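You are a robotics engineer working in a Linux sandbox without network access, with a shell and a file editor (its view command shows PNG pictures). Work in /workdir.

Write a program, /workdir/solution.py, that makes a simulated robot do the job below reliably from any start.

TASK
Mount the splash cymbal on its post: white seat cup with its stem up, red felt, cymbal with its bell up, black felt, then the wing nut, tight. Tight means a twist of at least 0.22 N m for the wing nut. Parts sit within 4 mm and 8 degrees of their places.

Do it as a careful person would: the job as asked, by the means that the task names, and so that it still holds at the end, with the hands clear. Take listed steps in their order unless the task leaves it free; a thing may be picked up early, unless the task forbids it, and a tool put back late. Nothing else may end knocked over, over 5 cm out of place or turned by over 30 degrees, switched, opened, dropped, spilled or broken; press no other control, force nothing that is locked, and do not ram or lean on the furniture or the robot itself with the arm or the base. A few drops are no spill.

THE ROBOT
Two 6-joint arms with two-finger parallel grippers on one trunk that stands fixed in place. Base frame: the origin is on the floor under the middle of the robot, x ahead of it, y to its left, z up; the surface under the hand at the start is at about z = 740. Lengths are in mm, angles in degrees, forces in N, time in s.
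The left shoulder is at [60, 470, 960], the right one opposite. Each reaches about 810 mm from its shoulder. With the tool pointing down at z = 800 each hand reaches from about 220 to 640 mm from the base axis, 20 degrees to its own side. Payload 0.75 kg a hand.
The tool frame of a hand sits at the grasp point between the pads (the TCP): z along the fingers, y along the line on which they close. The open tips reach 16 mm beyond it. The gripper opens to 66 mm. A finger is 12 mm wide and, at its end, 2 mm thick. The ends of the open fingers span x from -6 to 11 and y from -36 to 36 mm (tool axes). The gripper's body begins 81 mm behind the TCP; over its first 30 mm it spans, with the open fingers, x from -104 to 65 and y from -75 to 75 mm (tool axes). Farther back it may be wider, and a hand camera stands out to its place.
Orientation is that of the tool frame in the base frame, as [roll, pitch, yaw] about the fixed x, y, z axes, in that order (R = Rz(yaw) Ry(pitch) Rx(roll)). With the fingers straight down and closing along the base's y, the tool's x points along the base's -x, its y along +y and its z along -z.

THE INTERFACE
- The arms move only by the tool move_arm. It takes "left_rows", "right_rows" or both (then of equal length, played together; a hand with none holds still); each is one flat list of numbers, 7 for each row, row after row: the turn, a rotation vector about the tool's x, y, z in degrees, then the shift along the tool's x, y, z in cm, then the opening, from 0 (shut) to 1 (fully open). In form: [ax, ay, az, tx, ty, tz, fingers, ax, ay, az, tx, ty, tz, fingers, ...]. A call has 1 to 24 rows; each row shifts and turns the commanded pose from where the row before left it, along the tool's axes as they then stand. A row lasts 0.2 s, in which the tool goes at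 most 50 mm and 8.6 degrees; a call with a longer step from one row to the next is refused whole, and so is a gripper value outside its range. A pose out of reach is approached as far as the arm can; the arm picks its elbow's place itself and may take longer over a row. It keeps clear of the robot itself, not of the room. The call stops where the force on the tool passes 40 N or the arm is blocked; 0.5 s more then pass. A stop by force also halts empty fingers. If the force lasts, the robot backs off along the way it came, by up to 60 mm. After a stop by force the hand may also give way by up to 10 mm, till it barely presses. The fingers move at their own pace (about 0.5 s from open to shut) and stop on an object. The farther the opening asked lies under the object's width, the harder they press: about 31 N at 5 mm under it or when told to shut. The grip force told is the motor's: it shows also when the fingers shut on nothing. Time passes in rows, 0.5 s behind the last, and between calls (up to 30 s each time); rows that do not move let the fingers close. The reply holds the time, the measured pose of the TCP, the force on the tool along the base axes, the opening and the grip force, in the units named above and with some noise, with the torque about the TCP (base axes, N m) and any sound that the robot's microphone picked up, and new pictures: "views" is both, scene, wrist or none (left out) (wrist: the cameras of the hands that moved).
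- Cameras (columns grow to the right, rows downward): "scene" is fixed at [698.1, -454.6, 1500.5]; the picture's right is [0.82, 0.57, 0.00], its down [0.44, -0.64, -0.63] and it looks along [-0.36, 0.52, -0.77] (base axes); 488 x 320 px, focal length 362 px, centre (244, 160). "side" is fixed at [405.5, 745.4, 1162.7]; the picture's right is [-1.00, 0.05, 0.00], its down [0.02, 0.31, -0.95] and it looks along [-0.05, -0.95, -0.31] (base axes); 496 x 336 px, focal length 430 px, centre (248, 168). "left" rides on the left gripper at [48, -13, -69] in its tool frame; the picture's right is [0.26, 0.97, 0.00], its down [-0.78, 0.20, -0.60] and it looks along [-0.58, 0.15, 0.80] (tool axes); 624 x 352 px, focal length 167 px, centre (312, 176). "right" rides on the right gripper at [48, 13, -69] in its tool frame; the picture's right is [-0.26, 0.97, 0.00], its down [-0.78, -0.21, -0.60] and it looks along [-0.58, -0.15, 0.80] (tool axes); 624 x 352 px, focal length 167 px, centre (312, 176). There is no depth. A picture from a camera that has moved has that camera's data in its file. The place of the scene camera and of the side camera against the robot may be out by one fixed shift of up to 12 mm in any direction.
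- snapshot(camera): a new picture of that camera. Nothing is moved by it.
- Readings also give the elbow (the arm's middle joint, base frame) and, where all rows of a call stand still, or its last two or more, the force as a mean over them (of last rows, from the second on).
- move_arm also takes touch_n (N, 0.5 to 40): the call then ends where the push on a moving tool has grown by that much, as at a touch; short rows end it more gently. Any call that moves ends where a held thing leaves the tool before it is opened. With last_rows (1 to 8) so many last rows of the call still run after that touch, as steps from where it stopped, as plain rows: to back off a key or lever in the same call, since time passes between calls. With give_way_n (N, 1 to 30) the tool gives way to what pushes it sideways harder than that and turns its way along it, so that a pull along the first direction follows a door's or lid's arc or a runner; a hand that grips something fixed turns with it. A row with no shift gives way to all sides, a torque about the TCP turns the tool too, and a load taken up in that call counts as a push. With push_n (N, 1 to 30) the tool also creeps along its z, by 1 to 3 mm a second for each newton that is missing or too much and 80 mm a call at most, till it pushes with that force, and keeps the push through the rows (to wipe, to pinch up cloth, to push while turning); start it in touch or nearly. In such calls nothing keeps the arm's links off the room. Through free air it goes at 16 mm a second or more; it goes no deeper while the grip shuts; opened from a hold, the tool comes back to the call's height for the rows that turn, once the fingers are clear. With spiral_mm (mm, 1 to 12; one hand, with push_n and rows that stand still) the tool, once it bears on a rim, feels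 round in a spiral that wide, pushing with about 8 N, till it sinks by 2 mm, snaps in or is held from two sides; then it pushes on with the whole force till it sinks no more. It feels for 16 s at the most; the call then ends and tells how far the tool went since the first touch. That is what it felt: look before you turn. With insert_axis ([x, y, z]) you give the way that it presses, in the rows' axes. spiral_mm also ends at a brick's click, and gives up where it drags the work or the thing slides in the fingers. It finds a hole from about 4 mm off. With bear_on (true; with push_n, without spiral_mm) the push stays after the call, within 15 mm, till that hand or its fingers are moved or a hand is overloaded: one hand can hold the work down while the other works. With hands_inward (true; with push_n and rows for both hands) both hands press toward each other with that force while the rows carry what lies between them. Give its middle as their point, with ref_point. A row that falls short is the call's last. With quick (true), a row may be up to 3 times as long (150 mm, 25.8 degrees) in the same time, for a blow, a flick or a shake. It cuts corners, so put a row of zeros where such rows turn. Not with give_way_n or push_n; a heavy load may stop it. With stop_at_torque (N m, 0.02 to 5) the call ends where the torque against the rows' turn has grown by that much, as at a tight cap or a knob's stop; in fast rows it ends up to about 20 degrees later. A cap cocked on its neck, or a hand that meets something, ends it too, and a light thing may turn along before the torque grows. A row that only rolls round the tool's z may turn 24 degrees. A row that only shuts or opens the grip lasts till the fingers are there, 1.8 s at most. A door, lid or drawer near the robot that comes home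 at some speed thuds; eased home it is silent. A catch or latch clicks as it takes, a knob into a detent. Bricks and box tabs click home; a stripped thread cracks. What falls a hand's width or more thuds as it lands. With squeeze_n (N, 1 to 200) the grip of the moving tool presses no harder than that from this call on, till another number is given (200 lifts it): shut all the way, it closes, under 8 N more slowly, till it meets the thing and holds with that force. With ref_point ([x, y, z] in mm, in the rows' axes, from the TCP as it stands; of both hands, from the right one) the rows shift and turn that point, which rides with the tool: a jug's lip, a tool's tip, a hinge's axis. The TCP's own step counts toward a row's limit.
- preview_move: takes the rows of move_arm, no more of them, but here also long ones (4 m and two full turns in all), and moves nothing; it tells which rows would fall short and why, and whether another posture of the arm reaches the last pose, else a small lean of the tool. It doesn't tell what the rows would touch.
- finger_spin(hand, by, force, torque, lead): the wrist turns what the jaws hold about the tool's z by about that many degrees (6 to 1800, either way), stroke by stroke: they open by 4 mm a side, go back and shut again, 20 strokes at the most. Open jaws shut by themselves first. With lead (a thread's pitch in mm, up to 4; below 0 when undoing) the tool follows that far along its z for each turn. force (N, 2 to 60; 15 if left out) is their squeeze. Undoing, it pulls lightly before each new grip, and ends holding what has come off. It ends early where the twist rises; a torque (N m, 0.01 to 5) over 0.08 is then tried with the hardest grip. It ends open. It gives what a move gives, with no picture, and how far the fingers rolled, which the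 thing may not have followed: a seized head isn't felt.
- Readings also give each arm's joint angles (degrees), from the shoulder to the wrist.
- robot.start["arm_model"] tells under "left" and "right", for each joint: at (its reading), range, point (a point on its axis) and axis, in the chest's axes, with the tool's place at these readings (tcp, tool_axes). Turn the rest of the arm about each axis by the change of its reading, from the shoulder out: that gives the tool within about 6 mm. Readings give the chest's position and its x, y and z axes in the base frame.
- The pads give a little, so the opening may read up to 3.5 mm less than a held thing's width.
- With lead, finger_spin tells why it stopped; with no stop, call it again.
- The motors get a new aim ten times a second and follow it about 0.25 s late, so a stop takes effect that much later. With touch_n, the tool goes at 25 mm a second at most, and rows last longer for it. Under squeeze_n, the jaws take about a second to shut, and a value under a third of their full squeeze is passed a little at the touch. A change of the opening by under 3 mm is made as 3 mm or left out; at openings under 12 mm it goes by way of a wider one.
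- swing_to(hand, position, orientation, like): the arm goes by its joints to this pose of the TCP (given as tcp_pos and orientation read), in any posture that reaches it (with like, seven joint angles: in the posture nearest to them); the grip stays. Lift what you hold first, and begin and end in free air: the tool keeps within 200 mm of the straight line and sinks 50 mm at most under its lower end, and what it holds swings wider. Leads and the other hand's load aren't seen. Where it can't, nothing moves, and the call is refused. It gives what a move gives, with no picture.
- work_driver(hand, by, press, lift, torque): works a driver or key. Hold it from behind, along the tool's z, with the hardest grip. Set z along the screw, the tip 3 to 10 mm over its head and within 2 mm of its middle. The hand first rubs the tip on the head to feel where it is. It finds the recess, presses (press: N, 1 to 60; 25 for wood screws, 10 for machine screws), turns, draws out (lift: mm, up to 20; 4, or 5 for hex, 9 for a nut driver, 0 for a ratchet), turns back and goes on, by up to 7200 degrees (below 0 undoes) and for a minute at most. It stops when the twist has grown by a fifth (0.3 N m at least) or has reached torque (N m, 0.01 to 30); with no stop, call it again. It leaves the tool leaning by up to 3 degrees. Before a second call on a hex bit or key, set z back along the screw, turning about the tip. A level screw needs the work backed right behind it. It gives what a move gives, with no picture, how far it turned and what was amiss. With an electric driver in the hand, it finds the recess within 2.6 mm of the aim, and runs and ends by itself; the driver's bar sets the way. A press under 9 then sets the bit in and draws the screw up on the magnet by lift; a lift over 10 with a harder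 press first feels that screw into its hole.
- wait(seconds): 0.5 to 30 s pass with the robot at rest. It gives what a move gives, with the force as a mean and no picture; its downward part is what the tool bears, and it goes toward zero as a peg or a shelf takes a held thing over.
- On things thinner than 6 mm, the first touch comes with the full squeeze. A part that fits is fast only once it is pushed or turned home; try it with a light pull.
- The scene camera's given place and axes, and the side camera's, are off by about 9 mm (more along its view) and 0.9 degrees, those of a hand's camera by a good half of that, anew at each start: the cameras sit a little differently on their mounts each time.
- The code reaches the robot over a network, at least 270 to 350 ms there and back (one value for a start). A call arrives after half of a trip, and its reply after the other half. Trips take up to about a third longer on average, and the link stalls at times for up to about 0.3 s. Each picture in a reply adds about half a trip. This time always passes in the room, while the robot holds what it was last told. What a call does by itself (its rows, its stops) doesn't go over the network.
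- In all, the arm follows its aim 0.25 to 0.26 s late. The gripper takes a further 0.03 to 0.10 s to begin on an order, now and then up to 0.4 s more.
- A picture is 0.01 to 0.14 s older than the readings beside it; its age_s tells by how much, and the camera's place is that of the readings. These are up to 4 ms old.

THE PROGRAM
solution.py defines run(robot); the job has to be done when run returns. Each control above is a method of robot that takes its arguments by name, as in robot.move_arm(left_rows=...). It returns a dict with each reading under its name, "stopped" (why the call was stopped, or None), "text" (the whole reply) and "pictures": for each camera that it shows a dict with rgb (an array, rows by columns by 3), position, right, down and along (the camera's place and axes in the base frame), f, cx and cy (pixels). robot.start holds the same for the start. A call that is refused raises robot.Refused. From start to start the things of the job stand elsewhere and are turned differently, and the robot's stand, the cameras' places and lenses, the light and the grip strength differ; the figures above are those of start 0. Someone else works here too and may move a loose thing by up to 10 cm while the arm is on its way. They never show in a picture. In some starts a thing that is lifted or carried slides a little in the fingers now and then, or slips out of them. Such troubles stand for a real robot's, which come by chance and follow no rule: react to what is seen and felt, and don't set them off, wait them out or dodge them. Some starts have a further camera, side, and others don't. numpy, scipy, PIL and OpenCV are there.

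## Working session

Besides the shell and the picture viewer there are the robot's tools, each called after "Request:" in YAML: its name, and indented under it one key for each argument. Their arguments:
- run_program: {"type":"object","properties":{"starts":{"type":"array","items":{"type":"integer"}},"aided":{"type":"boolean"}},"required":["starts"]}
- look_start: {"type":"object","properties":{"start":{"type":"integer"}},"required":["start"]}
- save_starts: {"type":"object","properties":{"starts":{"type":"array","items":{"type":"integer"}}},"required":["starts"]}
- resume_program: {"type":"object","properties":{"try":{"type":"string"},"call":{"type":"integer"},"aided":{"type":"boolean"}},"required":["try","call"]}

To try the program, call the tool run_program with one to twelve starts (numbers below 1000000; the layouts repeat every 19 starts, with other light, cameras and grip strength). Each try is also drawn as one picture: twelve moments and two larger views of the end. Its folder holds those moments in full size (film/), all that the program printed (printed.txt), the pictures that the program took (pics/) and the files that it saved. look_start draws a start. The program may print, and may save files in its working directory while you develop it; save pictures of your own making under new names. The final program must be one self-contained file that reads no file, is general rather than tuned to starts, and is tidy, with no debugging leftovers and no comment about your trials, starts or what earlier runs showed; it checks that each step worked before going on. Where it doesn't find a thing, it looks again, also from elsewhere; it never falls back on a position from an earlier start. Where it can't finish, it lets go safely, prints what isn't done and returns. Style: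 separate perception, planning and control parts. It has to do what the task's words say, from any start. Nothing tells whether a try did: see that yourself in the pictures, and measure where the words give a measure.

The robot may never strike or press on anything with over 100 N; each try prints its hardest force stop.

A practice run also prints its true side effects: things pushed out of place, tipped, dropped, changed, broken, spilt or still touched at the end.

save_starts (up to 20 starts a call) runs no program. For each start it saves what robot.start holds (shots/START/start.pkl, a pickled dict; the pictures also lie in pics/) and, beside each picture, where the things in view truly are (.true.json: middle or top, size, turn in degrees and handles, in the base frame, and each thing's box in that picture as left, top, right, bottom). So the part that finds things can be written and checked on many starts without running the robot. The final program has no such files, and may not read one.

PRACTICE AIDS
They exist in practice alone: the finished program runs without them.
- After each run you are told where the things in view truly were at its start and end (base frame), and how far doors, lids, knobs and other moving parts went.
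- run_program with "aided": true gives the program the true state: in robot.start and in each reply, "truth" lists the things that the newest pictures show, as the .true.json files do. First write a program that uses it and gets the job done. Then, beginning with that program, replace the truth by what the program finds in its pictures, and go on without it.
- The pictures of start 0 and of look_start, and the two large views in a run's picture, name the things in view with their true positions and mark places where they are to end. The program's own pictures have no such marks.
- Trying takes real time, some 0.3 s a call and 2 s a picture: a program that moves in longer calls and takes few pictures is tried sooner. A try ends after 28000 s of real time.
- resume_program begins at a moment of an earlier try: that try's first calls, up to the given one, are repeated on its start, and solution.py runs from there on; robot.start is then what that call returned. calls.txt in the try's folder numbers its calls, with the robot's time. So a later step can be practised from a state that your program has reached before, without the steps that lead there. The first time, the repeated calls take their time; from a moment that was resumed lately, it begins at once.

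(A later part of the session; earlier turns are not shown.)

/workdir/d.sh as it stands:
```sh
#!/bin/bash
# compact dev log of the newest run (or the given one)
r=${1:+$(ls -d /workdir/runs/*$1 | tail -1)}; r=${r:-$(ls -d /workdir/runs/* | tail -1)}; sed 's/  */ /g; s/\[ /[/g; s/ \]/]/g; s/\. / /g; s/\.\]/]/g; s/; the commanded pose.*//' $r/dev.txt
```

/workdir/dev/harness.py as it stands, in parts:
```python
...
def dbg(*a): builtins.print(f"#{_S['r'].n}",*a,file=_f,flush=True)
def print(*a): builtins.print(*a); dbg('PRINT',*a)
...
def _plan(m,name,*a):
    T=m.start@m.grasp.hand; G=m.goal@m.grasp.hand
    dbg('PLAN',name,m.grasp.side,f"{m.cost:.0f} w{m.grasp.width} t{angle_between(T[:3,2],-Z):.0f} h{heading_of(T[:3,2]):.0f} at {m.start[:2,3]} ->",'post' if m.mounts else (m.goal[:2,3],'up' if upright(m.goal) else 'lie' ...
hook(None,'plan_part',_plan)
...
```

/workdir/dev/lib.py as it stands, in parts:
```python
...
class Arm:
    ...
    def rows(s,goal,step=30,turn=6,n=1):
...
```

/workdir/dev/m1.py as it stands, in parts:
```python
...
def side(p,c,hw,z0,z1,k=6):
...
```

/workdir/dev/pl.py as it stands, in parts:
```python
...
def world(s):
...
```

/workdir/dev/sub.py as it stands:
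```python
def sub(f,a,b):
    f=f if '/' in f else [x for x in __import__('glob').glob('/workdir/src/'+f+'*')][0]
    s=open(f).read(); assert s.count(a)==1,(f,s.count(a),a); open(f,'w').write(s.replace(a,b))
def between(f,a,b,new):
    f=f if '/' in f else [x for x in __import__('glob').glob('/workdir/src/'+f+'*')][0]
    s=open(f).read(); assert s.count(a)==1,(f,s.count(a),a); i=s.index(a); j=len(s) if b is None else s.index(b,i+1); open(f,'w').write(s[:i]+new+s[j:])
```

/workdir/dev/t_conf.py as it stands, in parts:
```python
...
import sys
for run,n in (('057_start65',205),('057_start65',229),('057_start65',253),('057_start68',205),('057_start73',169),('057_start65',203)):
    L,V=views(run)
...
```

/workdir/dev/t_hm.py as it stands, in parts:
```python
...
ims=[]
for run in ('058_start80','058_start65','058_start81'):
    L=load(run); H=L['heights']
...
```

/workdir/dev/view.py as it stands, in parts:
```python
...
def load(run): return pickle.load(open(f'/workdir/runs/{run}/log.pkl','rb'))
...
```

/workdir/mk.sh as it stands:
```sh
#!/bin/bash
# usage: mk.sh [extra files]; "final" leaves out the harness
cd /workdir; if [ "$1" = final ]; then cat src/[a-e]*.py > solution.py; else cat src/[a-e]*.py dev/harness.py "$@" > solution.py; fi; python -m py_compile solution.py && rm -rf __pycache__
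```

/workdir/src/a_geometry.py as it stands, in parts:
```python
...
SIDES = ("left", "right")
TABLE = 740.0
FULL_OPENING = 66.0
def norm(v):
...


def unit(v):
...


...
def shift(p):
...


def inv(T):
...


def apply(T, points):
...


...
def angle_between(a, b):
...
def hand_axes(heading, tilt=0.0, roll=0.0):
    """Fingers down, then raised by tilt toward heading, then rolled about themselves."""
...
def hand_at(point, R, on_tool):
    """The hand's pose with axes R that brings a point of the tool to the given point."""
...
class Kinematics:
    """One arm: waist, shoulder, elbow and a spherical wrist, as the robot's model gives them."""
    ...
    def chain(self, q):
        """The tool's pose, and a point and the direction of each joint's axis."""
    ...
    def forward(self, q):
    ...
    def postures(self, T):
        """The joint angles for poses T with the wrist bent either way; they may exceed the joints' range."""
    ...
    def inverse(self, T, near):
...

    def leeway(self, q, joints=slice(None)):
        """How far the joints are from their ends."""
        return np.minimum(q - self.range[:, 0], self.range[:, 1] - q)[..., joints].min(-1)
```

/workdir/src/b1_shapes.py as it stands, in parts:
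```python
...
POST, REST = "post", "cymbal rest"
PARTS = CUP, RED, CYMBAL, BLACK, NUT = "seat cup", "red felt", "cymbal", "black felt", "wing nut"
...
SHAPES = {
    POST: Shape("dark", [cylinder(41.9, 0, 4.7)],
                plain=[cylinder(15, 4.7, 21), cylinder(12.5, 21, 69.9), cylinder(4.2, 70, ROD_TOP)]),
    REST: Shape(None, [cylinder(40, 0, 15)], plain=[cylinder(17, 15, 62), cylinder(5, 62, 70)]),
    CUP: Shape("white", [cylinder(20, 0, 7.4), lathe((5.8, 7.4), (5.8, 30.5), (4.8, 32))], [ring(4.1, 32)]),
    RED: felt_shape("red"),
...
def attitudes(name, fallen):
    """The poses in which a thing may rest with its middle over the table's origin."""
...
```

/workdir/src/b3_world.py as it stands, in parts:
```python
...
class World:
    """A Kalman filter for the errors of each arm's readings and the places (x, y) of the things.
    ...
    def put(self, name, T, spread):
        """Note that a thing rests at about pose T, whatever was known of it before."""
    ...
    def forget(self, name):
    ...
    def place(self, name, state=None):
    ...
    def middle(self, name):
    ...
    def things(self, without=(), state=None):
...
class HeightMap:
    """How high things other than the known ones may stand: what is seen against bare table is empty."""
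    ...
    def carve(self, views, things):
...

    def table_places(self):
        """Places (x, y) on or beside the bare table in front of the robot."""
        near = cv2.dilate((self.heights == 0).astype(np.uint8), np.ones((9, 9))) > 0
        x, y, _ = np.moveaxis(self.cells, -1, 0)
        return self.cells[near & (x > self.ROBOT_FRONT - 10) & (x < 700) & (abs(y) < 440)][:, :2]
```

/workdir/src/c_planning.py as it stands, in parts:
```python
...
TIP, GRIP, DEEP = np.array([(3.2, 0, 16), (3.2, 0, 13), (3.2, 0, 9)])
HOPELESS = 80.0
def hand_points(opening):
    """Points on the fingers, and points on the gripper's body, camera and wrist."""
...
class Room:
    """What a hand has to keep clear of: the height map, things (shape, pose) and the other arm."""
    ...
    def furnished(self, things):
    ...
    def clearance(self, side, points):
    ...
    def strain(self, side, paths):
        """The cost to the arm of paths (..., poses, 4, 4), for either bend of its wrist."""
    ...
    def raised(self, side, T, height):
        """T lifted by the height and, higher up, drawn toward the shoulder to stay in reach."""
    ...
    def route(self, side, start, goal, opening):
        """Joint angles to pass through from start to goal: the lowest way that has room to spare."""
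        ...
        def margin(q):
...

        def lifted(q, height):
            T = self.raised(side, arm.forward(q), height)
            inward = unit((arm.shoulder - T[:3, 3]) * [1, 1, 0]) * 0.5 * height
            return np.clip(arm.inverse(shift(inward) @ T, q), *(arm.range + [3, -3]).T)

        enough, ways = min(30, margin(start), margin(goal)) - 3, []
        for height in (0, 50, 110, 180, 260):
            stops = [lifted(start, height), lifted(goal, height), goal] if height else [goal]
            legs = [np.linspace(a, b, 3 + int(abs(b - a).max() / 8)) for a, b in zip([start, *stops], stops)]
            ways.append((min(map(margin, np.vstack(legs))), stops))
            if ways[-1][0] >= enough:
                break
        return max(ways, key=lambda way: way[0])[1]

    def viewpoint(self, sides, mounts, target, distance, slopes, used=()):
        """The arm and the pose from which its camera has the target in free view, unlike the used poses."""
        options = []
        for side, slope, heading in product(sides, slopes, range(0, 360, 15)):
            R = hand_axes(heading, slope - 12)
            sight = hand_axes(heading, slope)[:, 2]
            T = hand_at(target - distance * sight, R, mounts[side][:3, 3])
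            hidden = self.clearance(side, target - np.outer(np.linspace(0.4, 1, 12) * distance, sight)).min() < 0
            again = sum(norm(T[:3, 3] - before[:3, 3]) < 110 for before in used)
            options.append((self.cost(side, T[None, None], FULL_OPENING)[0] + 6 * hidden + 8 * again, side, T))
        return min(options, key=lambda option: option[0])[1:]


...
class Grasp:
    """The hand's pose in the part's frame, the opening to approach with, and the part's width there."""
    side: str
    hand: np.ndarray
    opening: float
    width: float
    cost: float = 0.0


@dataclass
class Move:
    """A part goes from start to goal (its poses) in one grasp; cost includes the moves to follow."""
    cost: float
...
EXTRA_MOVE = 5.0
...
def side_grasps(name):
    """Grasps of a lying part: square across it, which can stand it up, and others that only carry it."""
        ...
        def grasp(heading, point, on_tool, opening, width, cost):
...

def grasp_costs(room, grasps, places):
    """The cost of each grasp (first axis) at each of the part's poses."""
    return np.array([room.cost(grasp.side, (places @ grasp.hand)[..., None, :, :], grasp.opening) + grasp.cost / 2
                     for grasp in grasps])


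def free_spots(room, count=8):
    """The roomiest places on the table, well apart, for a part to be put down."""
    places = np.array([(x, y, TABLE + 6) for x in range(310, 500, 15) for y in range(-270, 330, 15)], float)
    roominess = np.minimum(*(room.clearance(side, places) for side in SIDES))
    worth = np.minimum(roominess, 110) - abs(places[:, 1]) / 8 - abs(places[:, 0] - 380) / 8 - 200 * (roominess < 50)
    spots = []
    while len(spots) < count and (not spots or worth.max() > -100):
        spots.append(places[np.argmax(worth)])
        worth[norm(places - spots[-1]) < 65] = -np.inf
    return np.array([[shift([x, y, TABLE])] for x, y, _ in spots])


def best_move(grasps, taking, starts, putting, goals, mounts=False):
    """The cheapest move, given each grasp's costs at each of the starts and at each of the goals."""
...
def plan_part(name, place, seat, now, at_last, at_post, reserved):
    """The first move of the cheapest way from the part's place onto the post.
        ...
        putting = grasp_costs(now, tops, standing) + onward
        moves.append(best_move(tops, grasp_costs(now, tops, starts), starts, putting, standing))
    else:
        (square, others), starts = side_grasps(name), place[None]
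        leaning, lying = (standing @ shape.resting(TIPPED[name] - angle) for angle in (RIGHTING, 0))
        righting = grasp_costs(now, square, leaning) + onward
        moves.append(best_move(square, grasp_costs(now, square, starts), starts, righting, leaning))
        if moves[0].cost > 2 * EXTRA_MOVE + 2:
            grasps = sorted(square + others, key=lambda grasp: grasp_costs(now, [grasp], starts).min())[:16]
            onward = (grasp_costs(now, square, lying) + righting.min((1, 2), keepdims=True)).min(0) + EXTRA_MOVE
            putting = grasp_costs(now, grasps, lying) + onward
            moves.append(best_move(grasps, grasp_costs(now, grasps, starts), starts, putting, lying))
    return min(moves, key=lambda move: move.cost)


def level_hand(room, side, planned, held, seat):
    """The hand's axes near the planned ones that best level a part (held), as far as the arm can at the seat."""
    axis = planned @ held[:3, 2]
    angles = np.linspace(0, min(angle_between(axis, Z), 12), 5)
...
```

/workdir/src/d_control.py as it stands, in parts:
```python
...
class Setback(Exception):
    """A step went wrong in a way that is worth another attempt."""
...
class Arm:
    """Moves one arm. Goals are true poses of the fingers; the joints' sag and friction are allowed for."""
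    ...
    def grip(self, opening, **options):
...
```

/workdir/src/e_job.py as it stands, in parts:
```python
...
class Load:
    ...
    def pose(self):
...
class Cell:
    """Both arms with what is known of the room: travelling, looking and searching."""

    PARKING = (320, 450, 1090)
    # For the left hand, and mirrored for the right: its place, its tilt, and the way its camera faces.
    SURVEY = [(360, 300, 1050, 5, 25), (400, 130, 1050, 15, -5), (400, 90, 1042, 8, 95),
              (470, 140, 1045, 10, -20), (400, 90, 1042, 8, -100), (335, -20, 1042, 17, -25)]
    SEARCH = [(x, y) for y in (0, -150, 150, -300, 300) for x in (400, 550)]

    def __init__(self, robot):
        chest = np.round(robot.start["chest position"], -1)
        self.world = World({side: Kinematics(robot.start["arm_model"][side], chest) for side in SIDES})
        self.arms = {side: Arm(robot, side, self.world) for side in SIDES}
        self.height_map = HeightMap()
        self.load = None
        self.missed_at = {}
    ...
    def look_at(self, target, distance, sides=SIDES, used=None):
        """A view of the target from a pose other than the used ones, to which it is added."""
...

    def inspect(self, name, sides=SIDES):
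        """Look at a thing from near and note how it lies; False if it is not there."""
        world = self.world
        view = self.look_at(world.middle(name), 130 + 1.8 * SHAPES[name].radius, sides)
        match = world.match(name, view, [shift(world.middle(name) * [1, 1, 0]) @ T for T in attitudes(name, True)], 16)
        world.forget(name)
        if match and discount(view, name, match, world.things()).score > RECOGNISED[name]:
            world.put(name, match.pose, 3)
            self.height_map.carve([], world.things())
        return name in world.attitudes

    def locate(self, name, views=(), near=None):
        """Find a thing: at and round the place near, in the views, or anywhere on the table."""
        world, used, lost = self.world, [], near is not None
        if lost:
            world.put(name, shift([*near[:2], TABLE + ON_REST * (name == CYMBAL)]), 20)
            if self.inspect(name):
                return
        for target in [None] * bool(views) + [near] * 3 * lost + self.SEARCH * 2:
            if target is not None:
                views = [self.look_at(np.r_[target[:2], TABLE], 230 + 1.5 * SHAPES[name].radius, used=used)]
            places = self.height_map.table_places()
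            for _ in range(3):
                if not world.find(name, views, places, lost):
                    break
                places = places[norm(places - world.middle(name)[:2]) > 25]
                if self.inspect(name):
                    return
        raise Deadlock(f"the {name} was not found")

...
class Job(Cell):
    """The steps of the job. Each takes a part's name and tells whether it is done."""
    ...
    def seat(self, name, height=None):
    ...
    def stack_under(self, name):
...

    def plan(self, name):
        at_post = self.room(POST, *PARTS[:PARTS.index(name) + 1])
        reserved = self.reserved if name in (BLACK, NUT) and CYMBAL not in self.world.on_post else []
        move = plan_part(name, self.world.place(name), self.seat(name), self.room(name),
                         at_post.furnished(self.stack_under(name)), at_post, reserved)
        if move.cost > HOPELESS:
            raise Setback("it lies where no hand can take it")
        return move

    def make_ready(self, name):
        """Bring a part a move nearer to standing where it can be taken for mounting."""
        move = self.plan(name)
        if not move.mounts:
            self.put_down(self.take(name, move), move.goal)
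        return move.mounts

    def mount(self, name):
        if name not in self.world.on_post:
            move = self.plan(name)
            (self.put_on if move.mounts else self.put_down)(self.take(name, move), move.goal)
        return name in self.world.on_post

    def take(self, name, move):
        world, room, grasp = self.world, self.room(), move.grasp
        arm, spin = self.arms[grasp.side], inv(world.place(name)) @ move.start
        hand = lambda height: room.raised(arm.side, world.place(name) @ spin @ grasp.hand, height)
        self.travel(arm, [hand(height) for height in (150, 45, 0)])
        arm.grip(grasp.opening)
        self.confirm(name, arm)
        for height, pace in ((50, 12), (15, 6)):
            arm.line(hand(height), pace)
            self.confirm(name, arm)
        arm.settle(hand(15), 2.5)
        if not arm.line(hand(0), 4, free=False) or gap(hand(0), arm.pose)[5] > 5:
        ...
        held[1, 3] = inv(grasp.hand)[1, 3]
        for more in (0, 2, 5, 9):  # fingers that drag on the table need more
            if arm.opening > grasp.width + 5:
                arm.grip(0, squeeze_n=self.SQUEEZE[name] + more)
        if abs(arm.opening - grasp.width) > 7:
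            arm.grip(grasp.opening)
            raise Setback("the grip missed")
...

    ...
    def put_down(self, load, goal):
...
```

```bash
cd /workdir; export OMP_NUM_THREADS=1; cat > /tmp/e1.py <<'E'
import sys; sys.path.insert(0,'dev')
from sub import *
sub('a','''    def leeway(self, q''','''    def reach(self, point, near):
        """The joint angles that bring the tool to the point with the wrist's joints left as they are."""
        q = near.copy()
        for _ in range(6):
            tool, points, axes = self.chain(q)
            jacobian = np.radians(np.cross(axes[:3], tool[:3, 3] - points[:3])).T
            q[:3] += np.clip(np.linalg.lstsq(jacobian, point - tool[:3, 3])[0], -15, 15)
        return q

    def leeway(self, q''')
between('c','        def lifted(q, height):','    def viewpoint(','''        def lifted(q, height):
            T = self.raised(side, arm.forward(q), height)
            inward = unit((arm.shoulder - T[:3, 3]) * [1, 1, 0]) * 0.5 * height
            return arm.inverse(shift(inward) @ T, q)

        def straight(height):
            """The hand keeps to a line while its wrist turns evenly."""
            line = np.linspace(arm.forward(start)[:3, 3], arm.forward(goal)[:3, 3], 5) + Z * height
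            return list(map(arm.reach, line, np.linspace(start, goal, 5)))

        detours = [[], [lifted(start, 50), lifted(goal, 50)], straight(0)[1:-1], straight(50)]
        detours += [[lifted(start, height), lifted(goal, height)] for height in (110, 180, 260)]
        enough, ways = min(30, margin(start), margin(goal)) - 3, []
        for detour in detours:
            stops = [np.clip(q, *(arm.range + [3, -3]).T) for q in detour] + [goal]
            legs = [np.linspace(a, b, 3 + int(abs(b - a).max() / 8)) for a, b in zip([start, *stops], stops)]
            ways.append((min(map(margin, np.vstack(legs))), stops))
            if ways[-1][0] >= enough:
                break
        return max(ways, key=lambda way: way[0])[1]

''')
sub('e','''    SEARCH = [(x, y) for y in (0, -150, 150, -300, 300) for x in (400, 550)]''','''    SEARCH = np.array(list(product((380, 560), range(-450, 451, 150))))''')
sub('e','''        for target in [None] * bool(views) + [near] * 3 * lost + self.SEARCH * 2:
''','''        outward = sorted(self.SEARCH, key=lambda place: norm(place - (near[:2] if lost else (450, 0))))
        for target in [None] * bool(views) + [near] * 3 * lost + outward * 2:
''')
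sub('e','''            places = self.height_map.table_places()
''','''            places = self.height_map.table_places(580 if lost else 440)
''')
sub('b3','''    def table_places(self):
        """Places (x, y) on or beside the bare table in front of the robot."""''','''    def table_places(self, aside):
        """Places (x, y) on or beside the bare table in front of the robot, up to so far to either side."""''')
sub('b3','(abs(y) < 440)','(abs(y) < aside)')
between('e','    def plan(self, name):','    def mount(self, name):','''    def plan(self, name):
        at_post = self.room(POST, *PARTS[:PARTS.index(name) + 1])
        reserved = self.reserved if name in (BLACK, NUT) and CYMBAL not in self.world.on_post else []
        return plan_part(name, self.world.place(name), self.seat(name), self.room(name),
                         at_post.furnished(self.stack_under(name)), at_post, reserved)

    def make_ready(self, name):
        """Bring a part a move nearer to standing where it can be taken for mounting, if there is such a move."""
        move = self.plan(name)
        if move.mounts or move.cost > HOPELESS:
            return True
        self.put_down(self.take(name, move), move.goal)
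        return False

''')
sub('e','''    def take(self, name, move):
''','''    def take(self, name, move):
        if move.cost > HOPELESS:
            raise Setback("it lies where no hand can take it")
''')
E
python /tmp/e1.py; ./mk.sh; cd dev; cat ld.py; cat > t_rt.py <<'E'
from ld import *
import pickle
L=load('058_start80'); c=pickle.loads(L['check'][30])
W=World({s:Kinematics(L['model'][s],np.array([0,0,960])) for s in SIDES}); vars(W).update(c['world']); W.forget(NUT)
H=HeightMap(); H.heights=c['heights'].astype(float); H.carve([],[])
room=Room(W,H,W.things(),{s:c['arms'][s]['q'] for s in SIDES})
arm=W.kinematics['left']
start=np.array([49,26,82,4,87,13.])
for goal in ([14,20,110,-95,-50,75],[10,30,100,-95,-50,75]):
    goal=np.array(goal,float); print('goal',arm.forward(goal)[:3,3].round())
    for q in room.route('left',start,goal,46): print(q.round(),arm.forward(q)[:3,3].round())
E
python t_rt.py
```

```text
import glob,pickle
for _f in sorted(glob.glob('/workdir/src/[a-e]*.py')): exec(compile(open(_f).read(),_f,'exec'))
from view import load,label,crop
from view import grid as montage
np.set_printoptions(precision=2,suppress=True,linewidth=220)
TN={'seat cup':CUP,'red cymbal felt':RED,'black cymbal felt':BLACK,'splash cymbal':CYMBAL,'wing nut':NUT}
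POSTS={0:(510,-50),1:(510,100),2:(510,-50),3:(510,-50),4:(510,-50),5:(560,100),6:(510,-50),7:(510,-50),8:(510,100),9:(510,-50),10:(510,50),11:(560,0),12:(489,256),13:(510,50),14:(510,-50),15:(510,50),16:(510,0),17:(510,50),18:(510,50)}
def readpose(r,s): return pose(Rotation.from_euler('xyz',r[s+'_orientation'],degrees=True).as_matrix(),r[s+'_tcp_pos'])
def u8(pic,g=1): return (255*(np.clip(pic.rgb,0,255)/255)**g).astype(np.uint8)
def dots(im,uv,c,half,k,col=(0,255,255)):
    hw,hh=(half,half) if np.isscalar(half) else half
    for u in np.reshape(uv,(-1,2)):
        if abs(u).max()<2000: cv2.circle(im,(int(round(((u[0]-c[0]+hw+.5)*k-.5)*4)),int(round(((u[1]-c[1]+hh+.5)*k-.5)*4))),4,col,-1,cv2.LINE_AA,2)
    return im
goal [487. 206. 936.]
[ 53.  12. 105. -21.  53.  28.] [365. 160. 923.]
[ 46.   5. 122. -46.  18.  44.] [406. 176. 927.]
[ 30.   7. 125. -70. -16.  60.] [446. 191. 932.]
[ 14.  20. 110. -95. -50.  75.] [487. 206. 936.]
goal [547. 229. 904.]
[ 10.  30. 100. -95. -50.  75.] [547. 229. 904.]
```

```bash
cd /workdir; export OMP_NUM_THREADS=1; cat mk.sh; cat > dev/x_drop.py <<'E'

# ---- dev: let each small part fall once, part way through a carrying swing
_dropped=set(); _sw=Arm.swing
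def _swing(a,q):
    j=_S['j']; L=j.load
    rng=_S.setdefault('rng',np.random.default_rng(int(abs(_S['r'].start['left_tcp_pos'][0])*1000) if 'left_tcp_pos' in _S['r'].start else 1))
    if L and L.arm is a and L.name!=CYMBAL and (L.name,CYMBAL in j.world.on_post) not in _dropped and rng.random()<0.7:
        _dropped.add((L.name,CYMBAL in j.world.on_post))
        _sw(a,a.q+(q-a.q)*rng.uniform(0.1,1))
        dbg('PRINT DROP',L.name,L.pose[:3,3]); a.grip(FULL_OPENING); a.grip(0)
        raise Setback('test drop')
    _sw(a,q)
Arm.swing=_swing
E
./mk.sh dev/x_drop.py; python -c "import solution"
```

```text
#!/bin/bash
# usage: mk.sh [extra files]; "final" leaves out the harness
cd /workdir; if [ "$1" = final ]; then cat src/[a-e]*.py > solution.py; else cat src/[a-e]*.py dev/harness.py "$@" > solution.py; fi; python -m py_compile solution.py && rm -rf __pycache__
```

Request:
run_program:
  starts: [80,83,84,85]
  aided: true

```text
start 80: the program ran to its end; ended at 958 s after 497 calls; force stops 0; side effects: none; picture: runs/059_start80/film.png
truly, at the start (base frame, mm): seat cup middle [487.0, 168.0, 756.0], turned 114.0 degrees; red cymbal felt middle [587.0, -141.0, 746.0], turned 157.0 degrees; splash cymbal middle [450.0, 50.0, 794.0], turned -75.0 degrees; black cymbal felt middle [392.0, -307.0, 746.0], turned -177.0 degrees; wing nut middle [417.0, -55.0, 750.0], turned 54.0 degrees; cymbal rest middle [450.0, 50.0, 775.0], turned -75.0 degrees; brass base plate middle [450.0, -465.0, 761.0], turned -90.0 degrees; pickup cover middle [555.0, -465.0, 748.0], turned -93.0 degrees; pickup leaflet middle [724.0, -380.0, 873.0], turned -90.0 degrees
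truly, at the end (base frame, mm): seat cup middle [510.0, -50.0, 826.0], turned 169.0 degrees; red cymbal felt middle [510.0, -50.0, 824.0], turned 140.0 degrees; splash cymbal middle [510.0, -50.0, 822.0], turned -71.0 degrees; black cymbal felt middle [510.0, -50.0, 838.0], turned 75.0 degrees; wing nut middle [429.0, -77.0, 749.0], turned -81.0 degrees; brass base plate middle [450.0, -465.0, 761.0], turned -90.0 degrees; plate rest middle [450.0, -465.0, 747.0], turned -90.0 degrees; white spacer middle [430.0, -605.0, 747.0], turned -90.0 degrees; pickup cover middle [555.0, -465.0, 748.0], turned -93.0 degrees
wing nut: test drop; trying again
seat cup: test drop; trying again
black felt: it is no longer where it was; trying again
black felt: test drop; trying again
wing nut: test drop; trying again
wing nut: it lies where no hand can take it; trying again
wing nut: it lies where no hand can take it; trying again
wing nut: it lies where no hand can take it; trying again
wing nut: it lies where no hand can take it; trying again
wing nut: it lies where no hand can take it; trying again
wing nut: it lies where no hand can take it; trying again
wing nut: it lies where no hand can take it; trying again
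wing nut: it lies where no hand can take it; trying again
wing nut: it lies where no hand can take it; trying again
Stopped: the wing nut could not be handled. Not done: wing nut not mounted, wing nut not tight.

start 83: the program ran to its end; ended at 1488 s after 711 calls; force stops 0; side effects: none; picture: runs/059_start83/film.png
truly, at the start (base frame, mm): seat cup middle [303.0, -230.0, 756.0], turned -98.0 degrees; red cymbal felt middle [585.0, -127.0, 746.0], turned -28.0 degrees; splash cymbal middle [435.0, 131.0, 794.0], turned -124.0 degrees; black cymbal felt middle [386.0, -86.0, 746.0], turned 70.0 degrees; wing nut middle [365.0, -225.0, 750.0], turned 172.0 degrees; cymbal rest middle [435.0, 131.0, 775.0], turned -124.0 degrees; brass base plate middle [450.0, -465.0, 761.0], turned -90.0 degrees; pickup cover middle [555.0, -465.0, 748.0], turned -93.0 degrees; amplifier leaflet middle [696.0, 170.0, 873.0], turned 90.0 degrees; pickup leaflet middle [724.0, -380.0, 873.0], turned -90.0 degrees
truly, at the end (base frame, mm): seat cup middle [511.0, -50.0, 826.0], turned 106.0 degrees; red cymbal felt middle [511.0, -50.0, 824.0], turned -50.0 degrees; splash cymbal middle [510.0, -51.0, 822.0], turned -122.0 degrees; black cymbal felt middle [511.0, -50.0, 838.0], turned 98.0 degrees; wing nut middle [510.0, -50.0, 857.0], turned -150.0 degrees; brass base plate middle [450.0, -465.0, 761.0], turned -90.0 degrees; plate rest middle [450.0, -465.0, 747.0], turned -90.0 degrees; white spacer middle [430.0, -605.0, 747.0], turned -90.0 degrees; pickup cover middle [555.0, -465.0, 748.0], turned -93.0 degrees
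truly, parts that move: teal tape mailer right lid wing turns from 90 (shut) to 0 (open) degrees: 0 at the start, 0 to 0 on the way, 0 at the end
wing nut: test drop; trying again
red felt: test drop; trying again
black felt: test drop; trying again
wing nut: test drop; trying again

start 84: the program ran to its end; ended at 555 s after 319 calls; force stops 0; side effects: none; picture: runs/059_start84/film.png
truly, at the start (base frame, mm): seat cup middle [599.0, 33.0, 756.0], turned -119.0 degrees; red cymbal felt middle [504.0, -110.0, 746.0], turned 108.0 degrees; splash cymbal middle [430.0, 313.0, 794.0], turned -126.0 degrees; black cymbal felt middle [537.0, 188.0, 746.0], turned -50.0 degrees; wing nut middle [396.0, 138.0, 750.0], turned 88.0 degrees; cymbal rest middle [430.0, 313.0, 775.0], turned -126.0 degrees
truly, at the end (base frame, mm): seat cup middle [611.0, 125.0, 754.0], turned 145.0 degrees; red cymbal felt middle [504.0, -110.0, 746.0], turned 108.0 degrees; splash cymbal middle [430.0, 313.0, 794.0], turned -126.0 degrees; black cymbal felt middle [389.0, 49.0, 746.0], turned 115.0 degrees; wing nut middle [343.0, 106.0, 753.0], turned 74.0 degrees; white spacer middle [430.0, -455.0, 747.0], turned -90.0 degrees; cymbal rest middle [430.0, 313.0, 775.0], turned -126.0 degrees; brass base plate middle [450.0, -315.0, 761.0], turned -90.0 degrees; pickup cover middle [555.0, -315.0, 748.0], turned -93.0 degrees
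truly, parts that move: teal tape mailer right back ear turns from 90 (shut) to 0 (open) degrees: 0 at the start, 0 to 0 on the way, 0 at the end; teal tape mailer tuck flap turns from 90 (shut) to 0 (open) degrees: -0 at the start, -0 to -0 on the way, -0 at the end; teal tape mailer right lid wing turns from 90 (shut) to 0 (open) degrees: 0 at the start, 0 to 0 on the way, 0 at the end; teal tape mailer lid turns from 90 (shut) to 0 (open) degrees: -0 at the start, -0 to -0 on the way, -0 at the end
wing nut: it is no longer where it was; trying again
wing nut: test drop; trying again
black felt: test drop; trying again
seat cup: test drop; trying again
seat cup: it lies where no hand can take it; trying again
seat cup: it lies where no hand can take it; trying again
seat cup: it lies where no hand can take it; trying again
seat cup: it lies where no hand can take it; trying again
seat cup: it lies where no hand can take it; trying again
seat cup: it lies where no hand can take it; trying again
seat cup: it lies where no hand can take it; trying again
seat cup: it lies where no hand can take it; trying again
Stopped: the seat cup could not be handled. Not done: seat cup not mounted, red felt not mounted, cymbal not mounted, black felt not mounted, wing nut not mounted, wing nut not tight.

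start 85: the program ran to its end; ended at 1216 s after 657 calls; force stops 0; side effects: none; picture: runs/059_start85/film.png
truly, at the start (base frame, mm): seat cup middle [475.0, -286.0, 756.0], turned -122.0 degrees; red cymbal felt middle [363.0, -40.0, 746.0], turned 60.0 degrees; splash cymbal middle [436.0, 119.0, 794.0], turned -103.0 degrees; black cymbal felt middle [424.0, -45.0, 746.0], turned 175.0 degrees; wing nut middle [469.0, -143.0, 750.0], turned -148.0 degrees; cymbal rest middle [436.0, 119.0, 775.0], turned -103.0 degrees; brass base plate middle [450.0, -465.0, 761.0], turned -90.0 degrees; pickup cover middle [555.0, -465.0, 748.0], turned -93.0 degrees; pickup leaflet middle [724.0, -380.0, 873.0], turned -90.0 degrees
truly, at the end (base frame, mm): seat cup middle [510.0, -50.0, 826.0], turned -18.0 degrees; red cymbal felt middle [510.0, -49.0, 824.0], turned 105.0 degrees; splash cymbal middle [510.0, -49.0, 822.0], turned -118.0 degrees; black cymbal felt middle [510.0, -49.0, 838.0], turned -146.0 degrees; wing nut middle [461.0, -350.0, 749.0], turned 176.0 degrees; brass base plate middle [450.0, -465.0, 761.0], turned -90.0 degrees; white spacer middle [430.0, -605.0, 747.0], turned -90.0 degrees; pickup cover middle [555.0, -465.0, 748.0], turned -93.0 degrees
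truly, parts that move: teal tape mailer right lid wing turns from 90 (shut) to 0 (open) degrees: 0 at the start, 0 to 0 on the way, 0 at the end
wing nut: test drop; trying again
black felt: test drop; trying again
seat cup: test drop; trying again
red felt: test drop; trying again
wing nut: it lies where no hand can take it; trying again
wing nut: it lies where no hand can take it; trying again
wing nut: it lies where no hand can take it; trying again
wing nut: it lies where no hand can take it; trying again
wing nut: it lies where no hand can take it; trying again
wing nut: it lies where no hand can take it; trying again
wing nut: it lies where no hand can take it; trying again
wing nut: it lies where no hand can take it; trying again
wing nut: it lies where no hand can take it; trying again
wing nut: it lies where no hand can take it; trying again
Stopped: the wing nut could not be handled. Not done: wing nut not mounted, wing nut not tight.
```

```bash
cd /workdir; export OMP_NUM_THREADS=1; for s in 80 84 85; do echo == $s; ./d.sh 059_start$s | grep -E "PRINT|PLAN|match|find|STEP" | grep -B9 -m1 "no hand" | cut -c1-160; done; echo; ./d.sh 059_start85 | grep -E "PRINT|find|STEP" | head -30 | cut -c1-140
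```

```text
== 80
#354 find wing nut False true [429 -77 749] y-81 t125 z-7
#357 find wing nut False true [429 -77 749] y-81 t125 z-7
#360 find wing nut False true [429 -77 749] y-81 t125 z-7
#364 find wing nut False true [429 -77 749] y-81 t125 z-7
#368 find wing nut False true [429 -77 749] y-81 t125 z-7
#371 find wing nut False true [429 -77 749] y-81 t125 z-7
#375 find wing nut [420.9 -78.9 750.5] y56 t90 true [429 -77 749] y-81 t125 z-7
#379 match wing nut [0.28, 0.35] [422 -75.5 749.4] y116 t126 true [429 -77 749] y-81 t125 z-7
#379 PLAN wing nut right 1233 w45.5 t0 h-153 at [412.9 -79.9] -> (array([320.7, -78.3]), 'lie') t36 h-70
#379 PRINT wing nut: it lies where no hand can take it; trying again
== 84
#243 find seat cup False true [611 125 754] y145 t114 z-15
#248 find seat cup False true [611 125 754] y145 t114 z-15
#251 find seat cup False true [611 125 754] y145 t114 z-15
#256 find seat cup False true [611 125 754] y145 t114 z-15
#260 find seat cup [438.6 -293.7 752.7] y-36 t121 true [611 125 754] y145 t114 z-15
#264 match seat cup [-0.0, 0.16] [453.7 -287.5 752.7] y-61 t121 true [611 125 754] y145 t114 z-15
#264 find seat cup [614 113.4 752.7] y48 t121 true [611 125 754] y145 t114 z-15
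#270 match seat cup [0.27, 0.54] [612.8 130.2 752.7] y132 t121 true [611 125 754] y145 t114 z-15
#270 PLAN seat cup left 8006 w36 t46 h-138 at [602.7 121] -> (array([318 , 21.7]), 'lie') t34 h-140
#270 PRINT seat cup: it lies where no hand can take it; trying again
== 85
#261 match black felt [0.93, 0.51] [489.1 -240.8 746] y0 t0 true [487 -243 746] y175 t0 z0
#264 match wing nut [0.28, 0.33] [464.5 -348.3 749.4] y-5 t126 true [461 -350 749] y176 t125 z-7
#264 PLAN cymbal right -90 70 60 3
#264 PLAN cymbal right -90 70 65 3
#267 match cymbal [0.78] [434.7 122.3 793.7] y0 t0 true [436 119 794] y-103 t0 z44
#296 STEP black felt mount
#296 PLAN black felt right 0 w33 t16 h-20 at [488.7 -241.1] -> post t16 h20
#323 STEP wing nut fasten
#323 PLAN wing nut right 317 w45.5 t0 h-173 at [465.4 -338.3] -> (array([397.3, -257.2]), 'lie') t36 h170
#323 PRINT wing nut: it lies where no hand can take it; trying again

#26 find post [504.6 -68.1 742.3] y-0 t0 
#26 find cymbal [420.9 99.3 793.7] y0 t0 true [436 119 794] y-103 t0 z44
#26 find red felt [364.2 -46.8 746] y0 t0 true [363 -40 746] y60 t0 z0
#26 find black felt [424 -56.5 746] y0 t0 true [424 -45 746] y175 t0 z0
#26 find seat cup [471.3 -301 756] y-0 t0 true [475 -286 756] y-122 t0 z0
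#26 find wing nut [471.1 -141.7 750.5] y-152 t90 true [469 -143 750] y-148 t90 z0
#32 STEP wing nut make_ready
#59 find wing nut [510.2 -241.7 750.5] y-33 t90 true [506 -245 750] y145 t90 z0
#76 PRINT DROP wing nut [458.3 -307.6 859.7]
#78 PRINT wing nut: test drop; trying again
#89 find wing nut [466.8 -348.2 749.4] y-3 t126 true [461 -350 749] y176 t125 z-7
#92 find wing nut False true [461 -350 749] y176 t125 z-7
#95 find wing nut False true [461 -350 749] y176 t125 z-7
#98 find wing nut [462.4 -339.8 750.5] y-22 t90 true [461 -350 749] y176 t125 z-7
#101 STEP black felt make_ready
#115 PRINT DROP black felt [444.3 -107.1 897.9]
#117 PRINT black felt: test drop; trying again
#151 STEP seat cup mount
#165 PRINT DROP seat cup [446 -297.9 945.1]
#167 PRINT seat cup: test drop; trying again
#198 STEP red felt mount
#212 PRINT DROP red felt [376.6 -43.5 901.3]
#214 PRINT red felt: test drop; trying again
#255 STEP cymbal mount_cymbal
#296 STEP black felt mount
#323 STEP wing nut fasten
#323 PRINT wing nut: it lies where no hand can take it; trying again
#332 PRINT wing nut: it lies where no hand can take it; trying again
#346 find wing nut [466.5 -351.2 750.5] y-13 t90 true [461 -350 749] y176 t125 z-7
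#354 find wing nut False true [461 -350 749] y176 t125 z-7
```

```bash
cd /workdir/dev; export OMP_NUM_THREADS=1; cat > cp.py <<'E'
from ld import *
def world_at(run,n=None):
    L=load(run); n=n or max(L['check']); c=pickle.loads(L['check'][n])
    W=World({s:Kinematics(L['model'][s],np.array([0,0,960])) for s in SIDES}); vars(W).update(c['world'])
    H=HeightMap(); H.heights=c['heights'].astype(float); H.carve([],[])
    parked={}
    for side, mirror in zip(SIDES, (1, -1)):
        T = pose(hand_axes(0), np.multiply(Cell.PARKING, [1, mirror, 1])); parked[side] = min(W.kinematics[side].postures(T), key=lambda q: abs(q[3]))
    j=Job.__new__(Job); j.world,j.height_map,j.parked,j.reserved,j.load=W,H,parked,[],None
    return L,j
E
cat > t_h.py <<'E'
from cp import *
L,j=world_at('059_start85',323); W=j.world; room=j.room(NUT); P=W.place(NUT); print(P.round(2))
sq,ot=side_grasps(NUT); rows=[]
for g in sq+ot:
    T=P@g.hand; f,b=hand_points(g.opening); c=room.clearance(g.side,apply(T,np.vstack([f,b])))
    rows.append((grasp_costs(room,[g],P[None])[0,0],g.side,g.width,angle_between(T[:3,2],-Z),room.strain(g.side,T[None,None]).min(),c[:len(f)].min(),c[len(f):].min(),apply(T,f)[:,2].min()-TABLE))
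for r in sorted(rows)[:6]: print(np.array([r[0],*r[2:]]),r[1])
H=j.height_map; print(H.heights[48:64,50:70].astype(int))
E
python t_h.py
```

```text
[[   1.     -0.05   -0.07  465.37]
 [  -0.08   -0.59   -0.81 -338.26]
 [  -0.      0.81   -0.59  756.72]
 [   0.      0.      0.      1.  ]]
[305.62  45.5    0.     0.    10.42  -3.    -0.33] right
[315.2   45.5    0.     0.     3.    -3.    -0.33] right
[926.85  45.5    5.87   0.    10.42  -3.    -3.81] right
[935.02  45.5    5.87   0.     3.    -3.    -3.8 ] right
[935.49  45.5    5.87   0.     3.    -3.    -3.8 ] right
[936.9   45.5    5.87   0.     3.    -3.    -3.81] right
[[  0   0   0   0   0   0   0   0   0   0   0   0   0   0   0   0   0   0   0   0]
 [  0   0   0   0   0   0   0   0   0   0   0   0   0   0   0   0   0   0   0   0]
 [  0   0   0   0   0   0   0   0   0   0   0   0   0   0   0   0   0   0   0   0]
 [  0   6  12   0   0   0   0   0   0   0   0   0   0   0   0   0   0   0   0   0]
 [140 140 140 140 140 140   0   0   0   0   0   0   0   0   0   0   0   0   0   0]
 [140 140 120 140 140 140 140   0   0   0   0   0   0   0   0   0   0   0   0   0]
 [120 120 120 120 120 120 120   0   0   0   0   0   0   0   0   0   0   0   0   0]
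 [100 100 100 100 100 100   0   0   0   0   0   0   0   0   0   0   0   0   0   0]
 [ 80 100 100 100 100  80   0   0   0   0   0   0   0   0   0   0   0   0   0   0]
 [ 80  80  80  80  80  80   0   0   0   0   0   0   0   0   0   0   0   0   0   0]
 [ 54  60  54  60  54  54   0   0   0   0   0   0   0   0   0   0   0   0   0   0]
 [ 42  42  42  42  42   0   0   0   0   0   0   0   0   0   0   0   0   0   0   0]
 [ 30  30  30  30   0   0   0   0   0   0   0   0   0   0   0   0   0   0   0   0]
 [  6   6  12   0   0   0   0   0   0   0   0   0   0   0   0   0   0   0   0   0]
 [  0   0   0   0   0   0   0   0   0   0   0   0   0   0   0   0   0   0   0   0]
 [  0   0   0   0   0   0   0   0   0   0   0   0   0   0   0   0   0   0   0   0]]
```

```bash
cd /workdir; export OMP_NUM_THREADS=1; cat > /tmp/e1.py <<'E'
import sys; sys.path.insert(0,'dev')
from sub import *
sub('c','''    """The hand's pose in the part's frame, the opening to approach with, and the part's width there."""
    side: str
    hand: np.ndarray
    opening: float
    width: float
    cost: float = 0.0
''','''    """The hand's pose in the part's frame, the opening to approach with, and the part's width there.

    Where the part is left to turn in the fingers, it may be wider by the play.
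    """
    side: str
    hand: np.ndarray
    opening: float
    width: float
    cost: float = 0.0
    play: float = 0.0
''')
sub('c','''def grasp_costs(room, grasps, places):''','''def loose_grasps(place, foot):
    """Grasps from all round at a part's foot on the table; they just fetch it out of a tight spot."""
    return [Grasp(side, inv(place) @ hand_at(foot + Z * (6 + tilt / 20), hand_axes(heading, tilt), GRIP), 60, 14, 20, 28)
            for side, heading, tilt in product(SIDES, range(0, 360, 10), (0, 15, 30, 42, 54))]


def grasp_costs(room, grasps, places):''')
sub('c','''def free_spots(room, count=8):''','''def easiest(room, grasps, place, count):
    return sorted(grasps, key=lambda grasp: grasp_costs(room, [grasp], place[None]).min())[:count]


def free_spots(room, count=8):''')
sub('c','''            grasps = sorted(square + others, key=lambda grasp: grasp_costs(now, [grasp], starts).min())[:16]
''','''            grasps = easiest(now, square + others, place, 16)
''')
sub('c','''            moves.append(best_move(grasps, grasp_costs(now, grasps, starts), starts, putting, lying))
''','''            moves.append(best_move(grasps, grasp_costs(now, grasps, starts), starts, putting, lying))
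    if min(move.cost for move in moves) > HOPELESS / 2:
        foot = np.r_[apply(place, shape.middle)[:2], TABLE]
        grasps, goals = easiest(now, loose_grasps(place, foot), place, 4), standing @ shift(-foot) @ place
        putting = grasp_costs(now, grasps, goals) + 2 * EXTRA_MOVE
        moves.append(best_move(grasps, grasp_costs(now, grasps, place[None]), place[None], putting, goals))
''')
sub('e','''            if arm.opening > grasp.width + 5:
                arm.grip(0, squeeze_n=self.SQUEEZE[name] + more)
        if abs(arm.opening - grasp.width) > 7:
''','''            if arm.opening > grasp.width + grasp.play + 5:
                arm.grip(0, squeeze_n=self.SQUEEZE[name] + more)
        if not -7 < arm.opening - grasp.width < grasp.play + 7:
''')
sub('e','''        if move.cost > HOPELESS:
            raise Setback("it lies where no hand can take it")
        world, room''','''        if move.cost > HOPELESS:
            self.look_round(self.world.middle(name))
            raise Setback("no way to take it is seen")
        world, room''')
sub('e','''    def inspect(self, name''','''    def look_round(self, target):
        """Learn more of the free room round a place from several sides."""
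        used = []
        self.height_map.carve([self.look_at(target, 250, used=used) for _ in range(4)], self.world.things())

    def inspect(self, name''')
E
python /tmp/e1.py; cd dev; cat > t_mc.py <<'E'
from cp import *
import sys,time
rng=np.random.default_rng(int(sys.argv[1])); res=[]
runs=['058_start65','058_start76','058_start77','058_start78','058_start79','058_start81','057_start68','057_start71','057_start72','057_start73','057_start74','057_start75']
for run in runs:
    L=load(run); steps=[l.split() for l in open(f'/workdir/runs/{run}/dev.txt') if ' STEP ' in l]
    for key,name in (('seat cup mount',CUP),('wing nut fasten',NUT),('wing nut make_ready',NUT)):
        n=[int(s[0][1:]) for s in steps if ' '.join(s[2:])==key][0]
        _,j=world_at(run,n); W=j.world; a=W.middle(name)[:2]; b=W.place(POST)[:2,3]; W.forget(name); j.reserved=[]
        for k in range(3):
            while True:
                p=a+(b-a)*rng.random()**2+rng.normal(0,70,2)
                if j.height_map.clearance(np.r_[p,TABLE+6])>14 and p[0]>260 and all(norm(p-T[:2,3])>(s.radius+15 if s is not SHAPES[CYMBAL] else 60) for s,T in W.things()): break
            A=attitudes(name,True); T=shift([*p,0])@A[rng.integers(len(A)) if rng.random()<.7 else 0]
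            W.put(name,T,2); t=time.time(); m=j.plan(name); W.forget(name)
            res.append((m.cost>HOPELESS,m.grasp.play>0))
            if m.cost>40 or m.grasp.play: print(run[4:],key,p.round(),f"t{angle_between(T[:3,2],Z):.0f} cost {m.cost:.0f} play {m.grasp.play} cym {norm(p-W.place(CYMBAL)[:2,3]):.0f} clr {j.height_map.clearance(np.r_[p,TABLE+6]):.0f} {time.time()-t:.1f}s",flush=True)
res=np.array(res); print(len(res),'hopeless',res[:,0].sum(),'loose ok',(res[:,1]&~res[:,0]).sum())
E
(python t_mc.py 1 > /tmp/mc1.txt 2>&1 &); python t_mc.py 2; sleep 8; cat /tmp/mc1.txt
```

```text
start65 seat cup mount [581. -23.] t121 cost 36 play 28 cym 366 clr 57 2.1s
start65 seat cup mount [608.  15.] t121 cost 46 play 28 cym 344 clr 44 2.0s
start65 wing nut make_ready [524.  -4.] t90 cost 35 play 28 cym 330 clr 117 1.9s
start65 seat cup mount [640.  71.] t0 cost 1089 play 0.0 cym 316 clr 33 1.9s
start65 seat cup mount [616.  63.] t0 cost 124 play 0.0 cym 309 clr 46 1.8s
start65 seat cup mount [528.  39.] t121 cost 40 play 28 cym 290 clr 112 2.1s
start65 wing nut make_ready [501. 249.] t90 cost 41 play 28 cym 92 clr 111 1.9s
Traceback (most recent call last):
  File "/workdir/dev/t_mc.py", line 8, in <module>
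    n=[int(s[0][1:]) for s in steps if ' '.join(s[2:])==key][0]
      ~~~~~~~~~~~~~~~~~~~~~~~~~~~~~~~~~~~~~~~~~~~~~~~~~~~~~~^^^
IndexError: list index out of rangeTraceback (most recent call last):
  File "/workdir/dev/t_mc.py", line 8, in <module>
    n=[int(s[0][1:]) for s in steps if ' '.join(s[2:])==key][0]
      ~~~~~~~~~~~~~~~~~~~~~~~~~~~~~~~~~~~~~~~~~~~~~~~~~~~~~~^^^
IndexError: list index out of range
```

```bash
cd /workdir/dev; export OMP_NUM_THREADS=1; python - <<'E'
s=open('t_mc.py').read()
s=s.replace("n=[int(s[0][1:]) for s in steps if ' '.join(s[2:])==key][0]","n=[int(s[0][1:]) for s in steps if ' '.join(s[2:])==key]\n        if not n: continue\n        n=n[0]")
s=s.replace("if m.cost>40 or m.grasp.play:","if m.cost>60:")
open('t_mc.py','w').write(s)
E
(python t_mc.py 1 > /tmp/mc1.txt 2>&1 &); python t_mc.py 2; sleep 12; cat /tmp/mc1.txt
```

```text
start78 wing nut make_ready [ 674. -122.] t0 cost 1014 play 0.0 cym 395 clr 51 1.0s
start78 wing nut make_ready [ 670. -140.] t90 cost 69 play 0.0 cym 404 clr 33 1.8s
start81 wing nut make_ready [622.  92.] t90 cost 146 play 28 cym 270 clr 39 1.7s
start75 wing nut fasten [595.  49.] t90 cost 2271 play 0.0 cym 87 clr 19 1.6s
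78 hopeless 3 loose ok 4
start65 seat cup mount [640.  71.] t0 cost 1089 play 0.0 cym 316 clr 33 1.6s
start65 seat cup mount [616.  63.] t0 cost 124 play 0.0 cym 309 clr 46 1.5s
start76 wing nut make_ready [535.  30.] t0 cost 105 play 28 cym 149 clr 69 1.0s
start76 wing nut make_ready [654. -87.] t126 cost 78 play 28 cym 312 clr 39 1.7s
start78 wing nut make_ready [570. -82.] t90 cost 101 play 0.0 cym 294 clr 57 1.6s
start78 wing nut make_ready [601. -62.] t126 cost 69 play 28 cym 301 clr 22 1.6s
start73 wing nut make_ready [ 612. -302.] t90 cost 344 play 28 cym 495 clr 15 1.7s
78 hopeless 5 loose ok 10
```

```bash
cd /workdir; export OMP_NUM_THREADS=1; sed -i 's/w{m.grasp.width} t/w{m.grasp.width}{"L" if m.grasp.play else ""} t/' dev/harness.py; ./mk.sh dev/x_drop.py; python -c "import solution"
```

```text
(no output)
```

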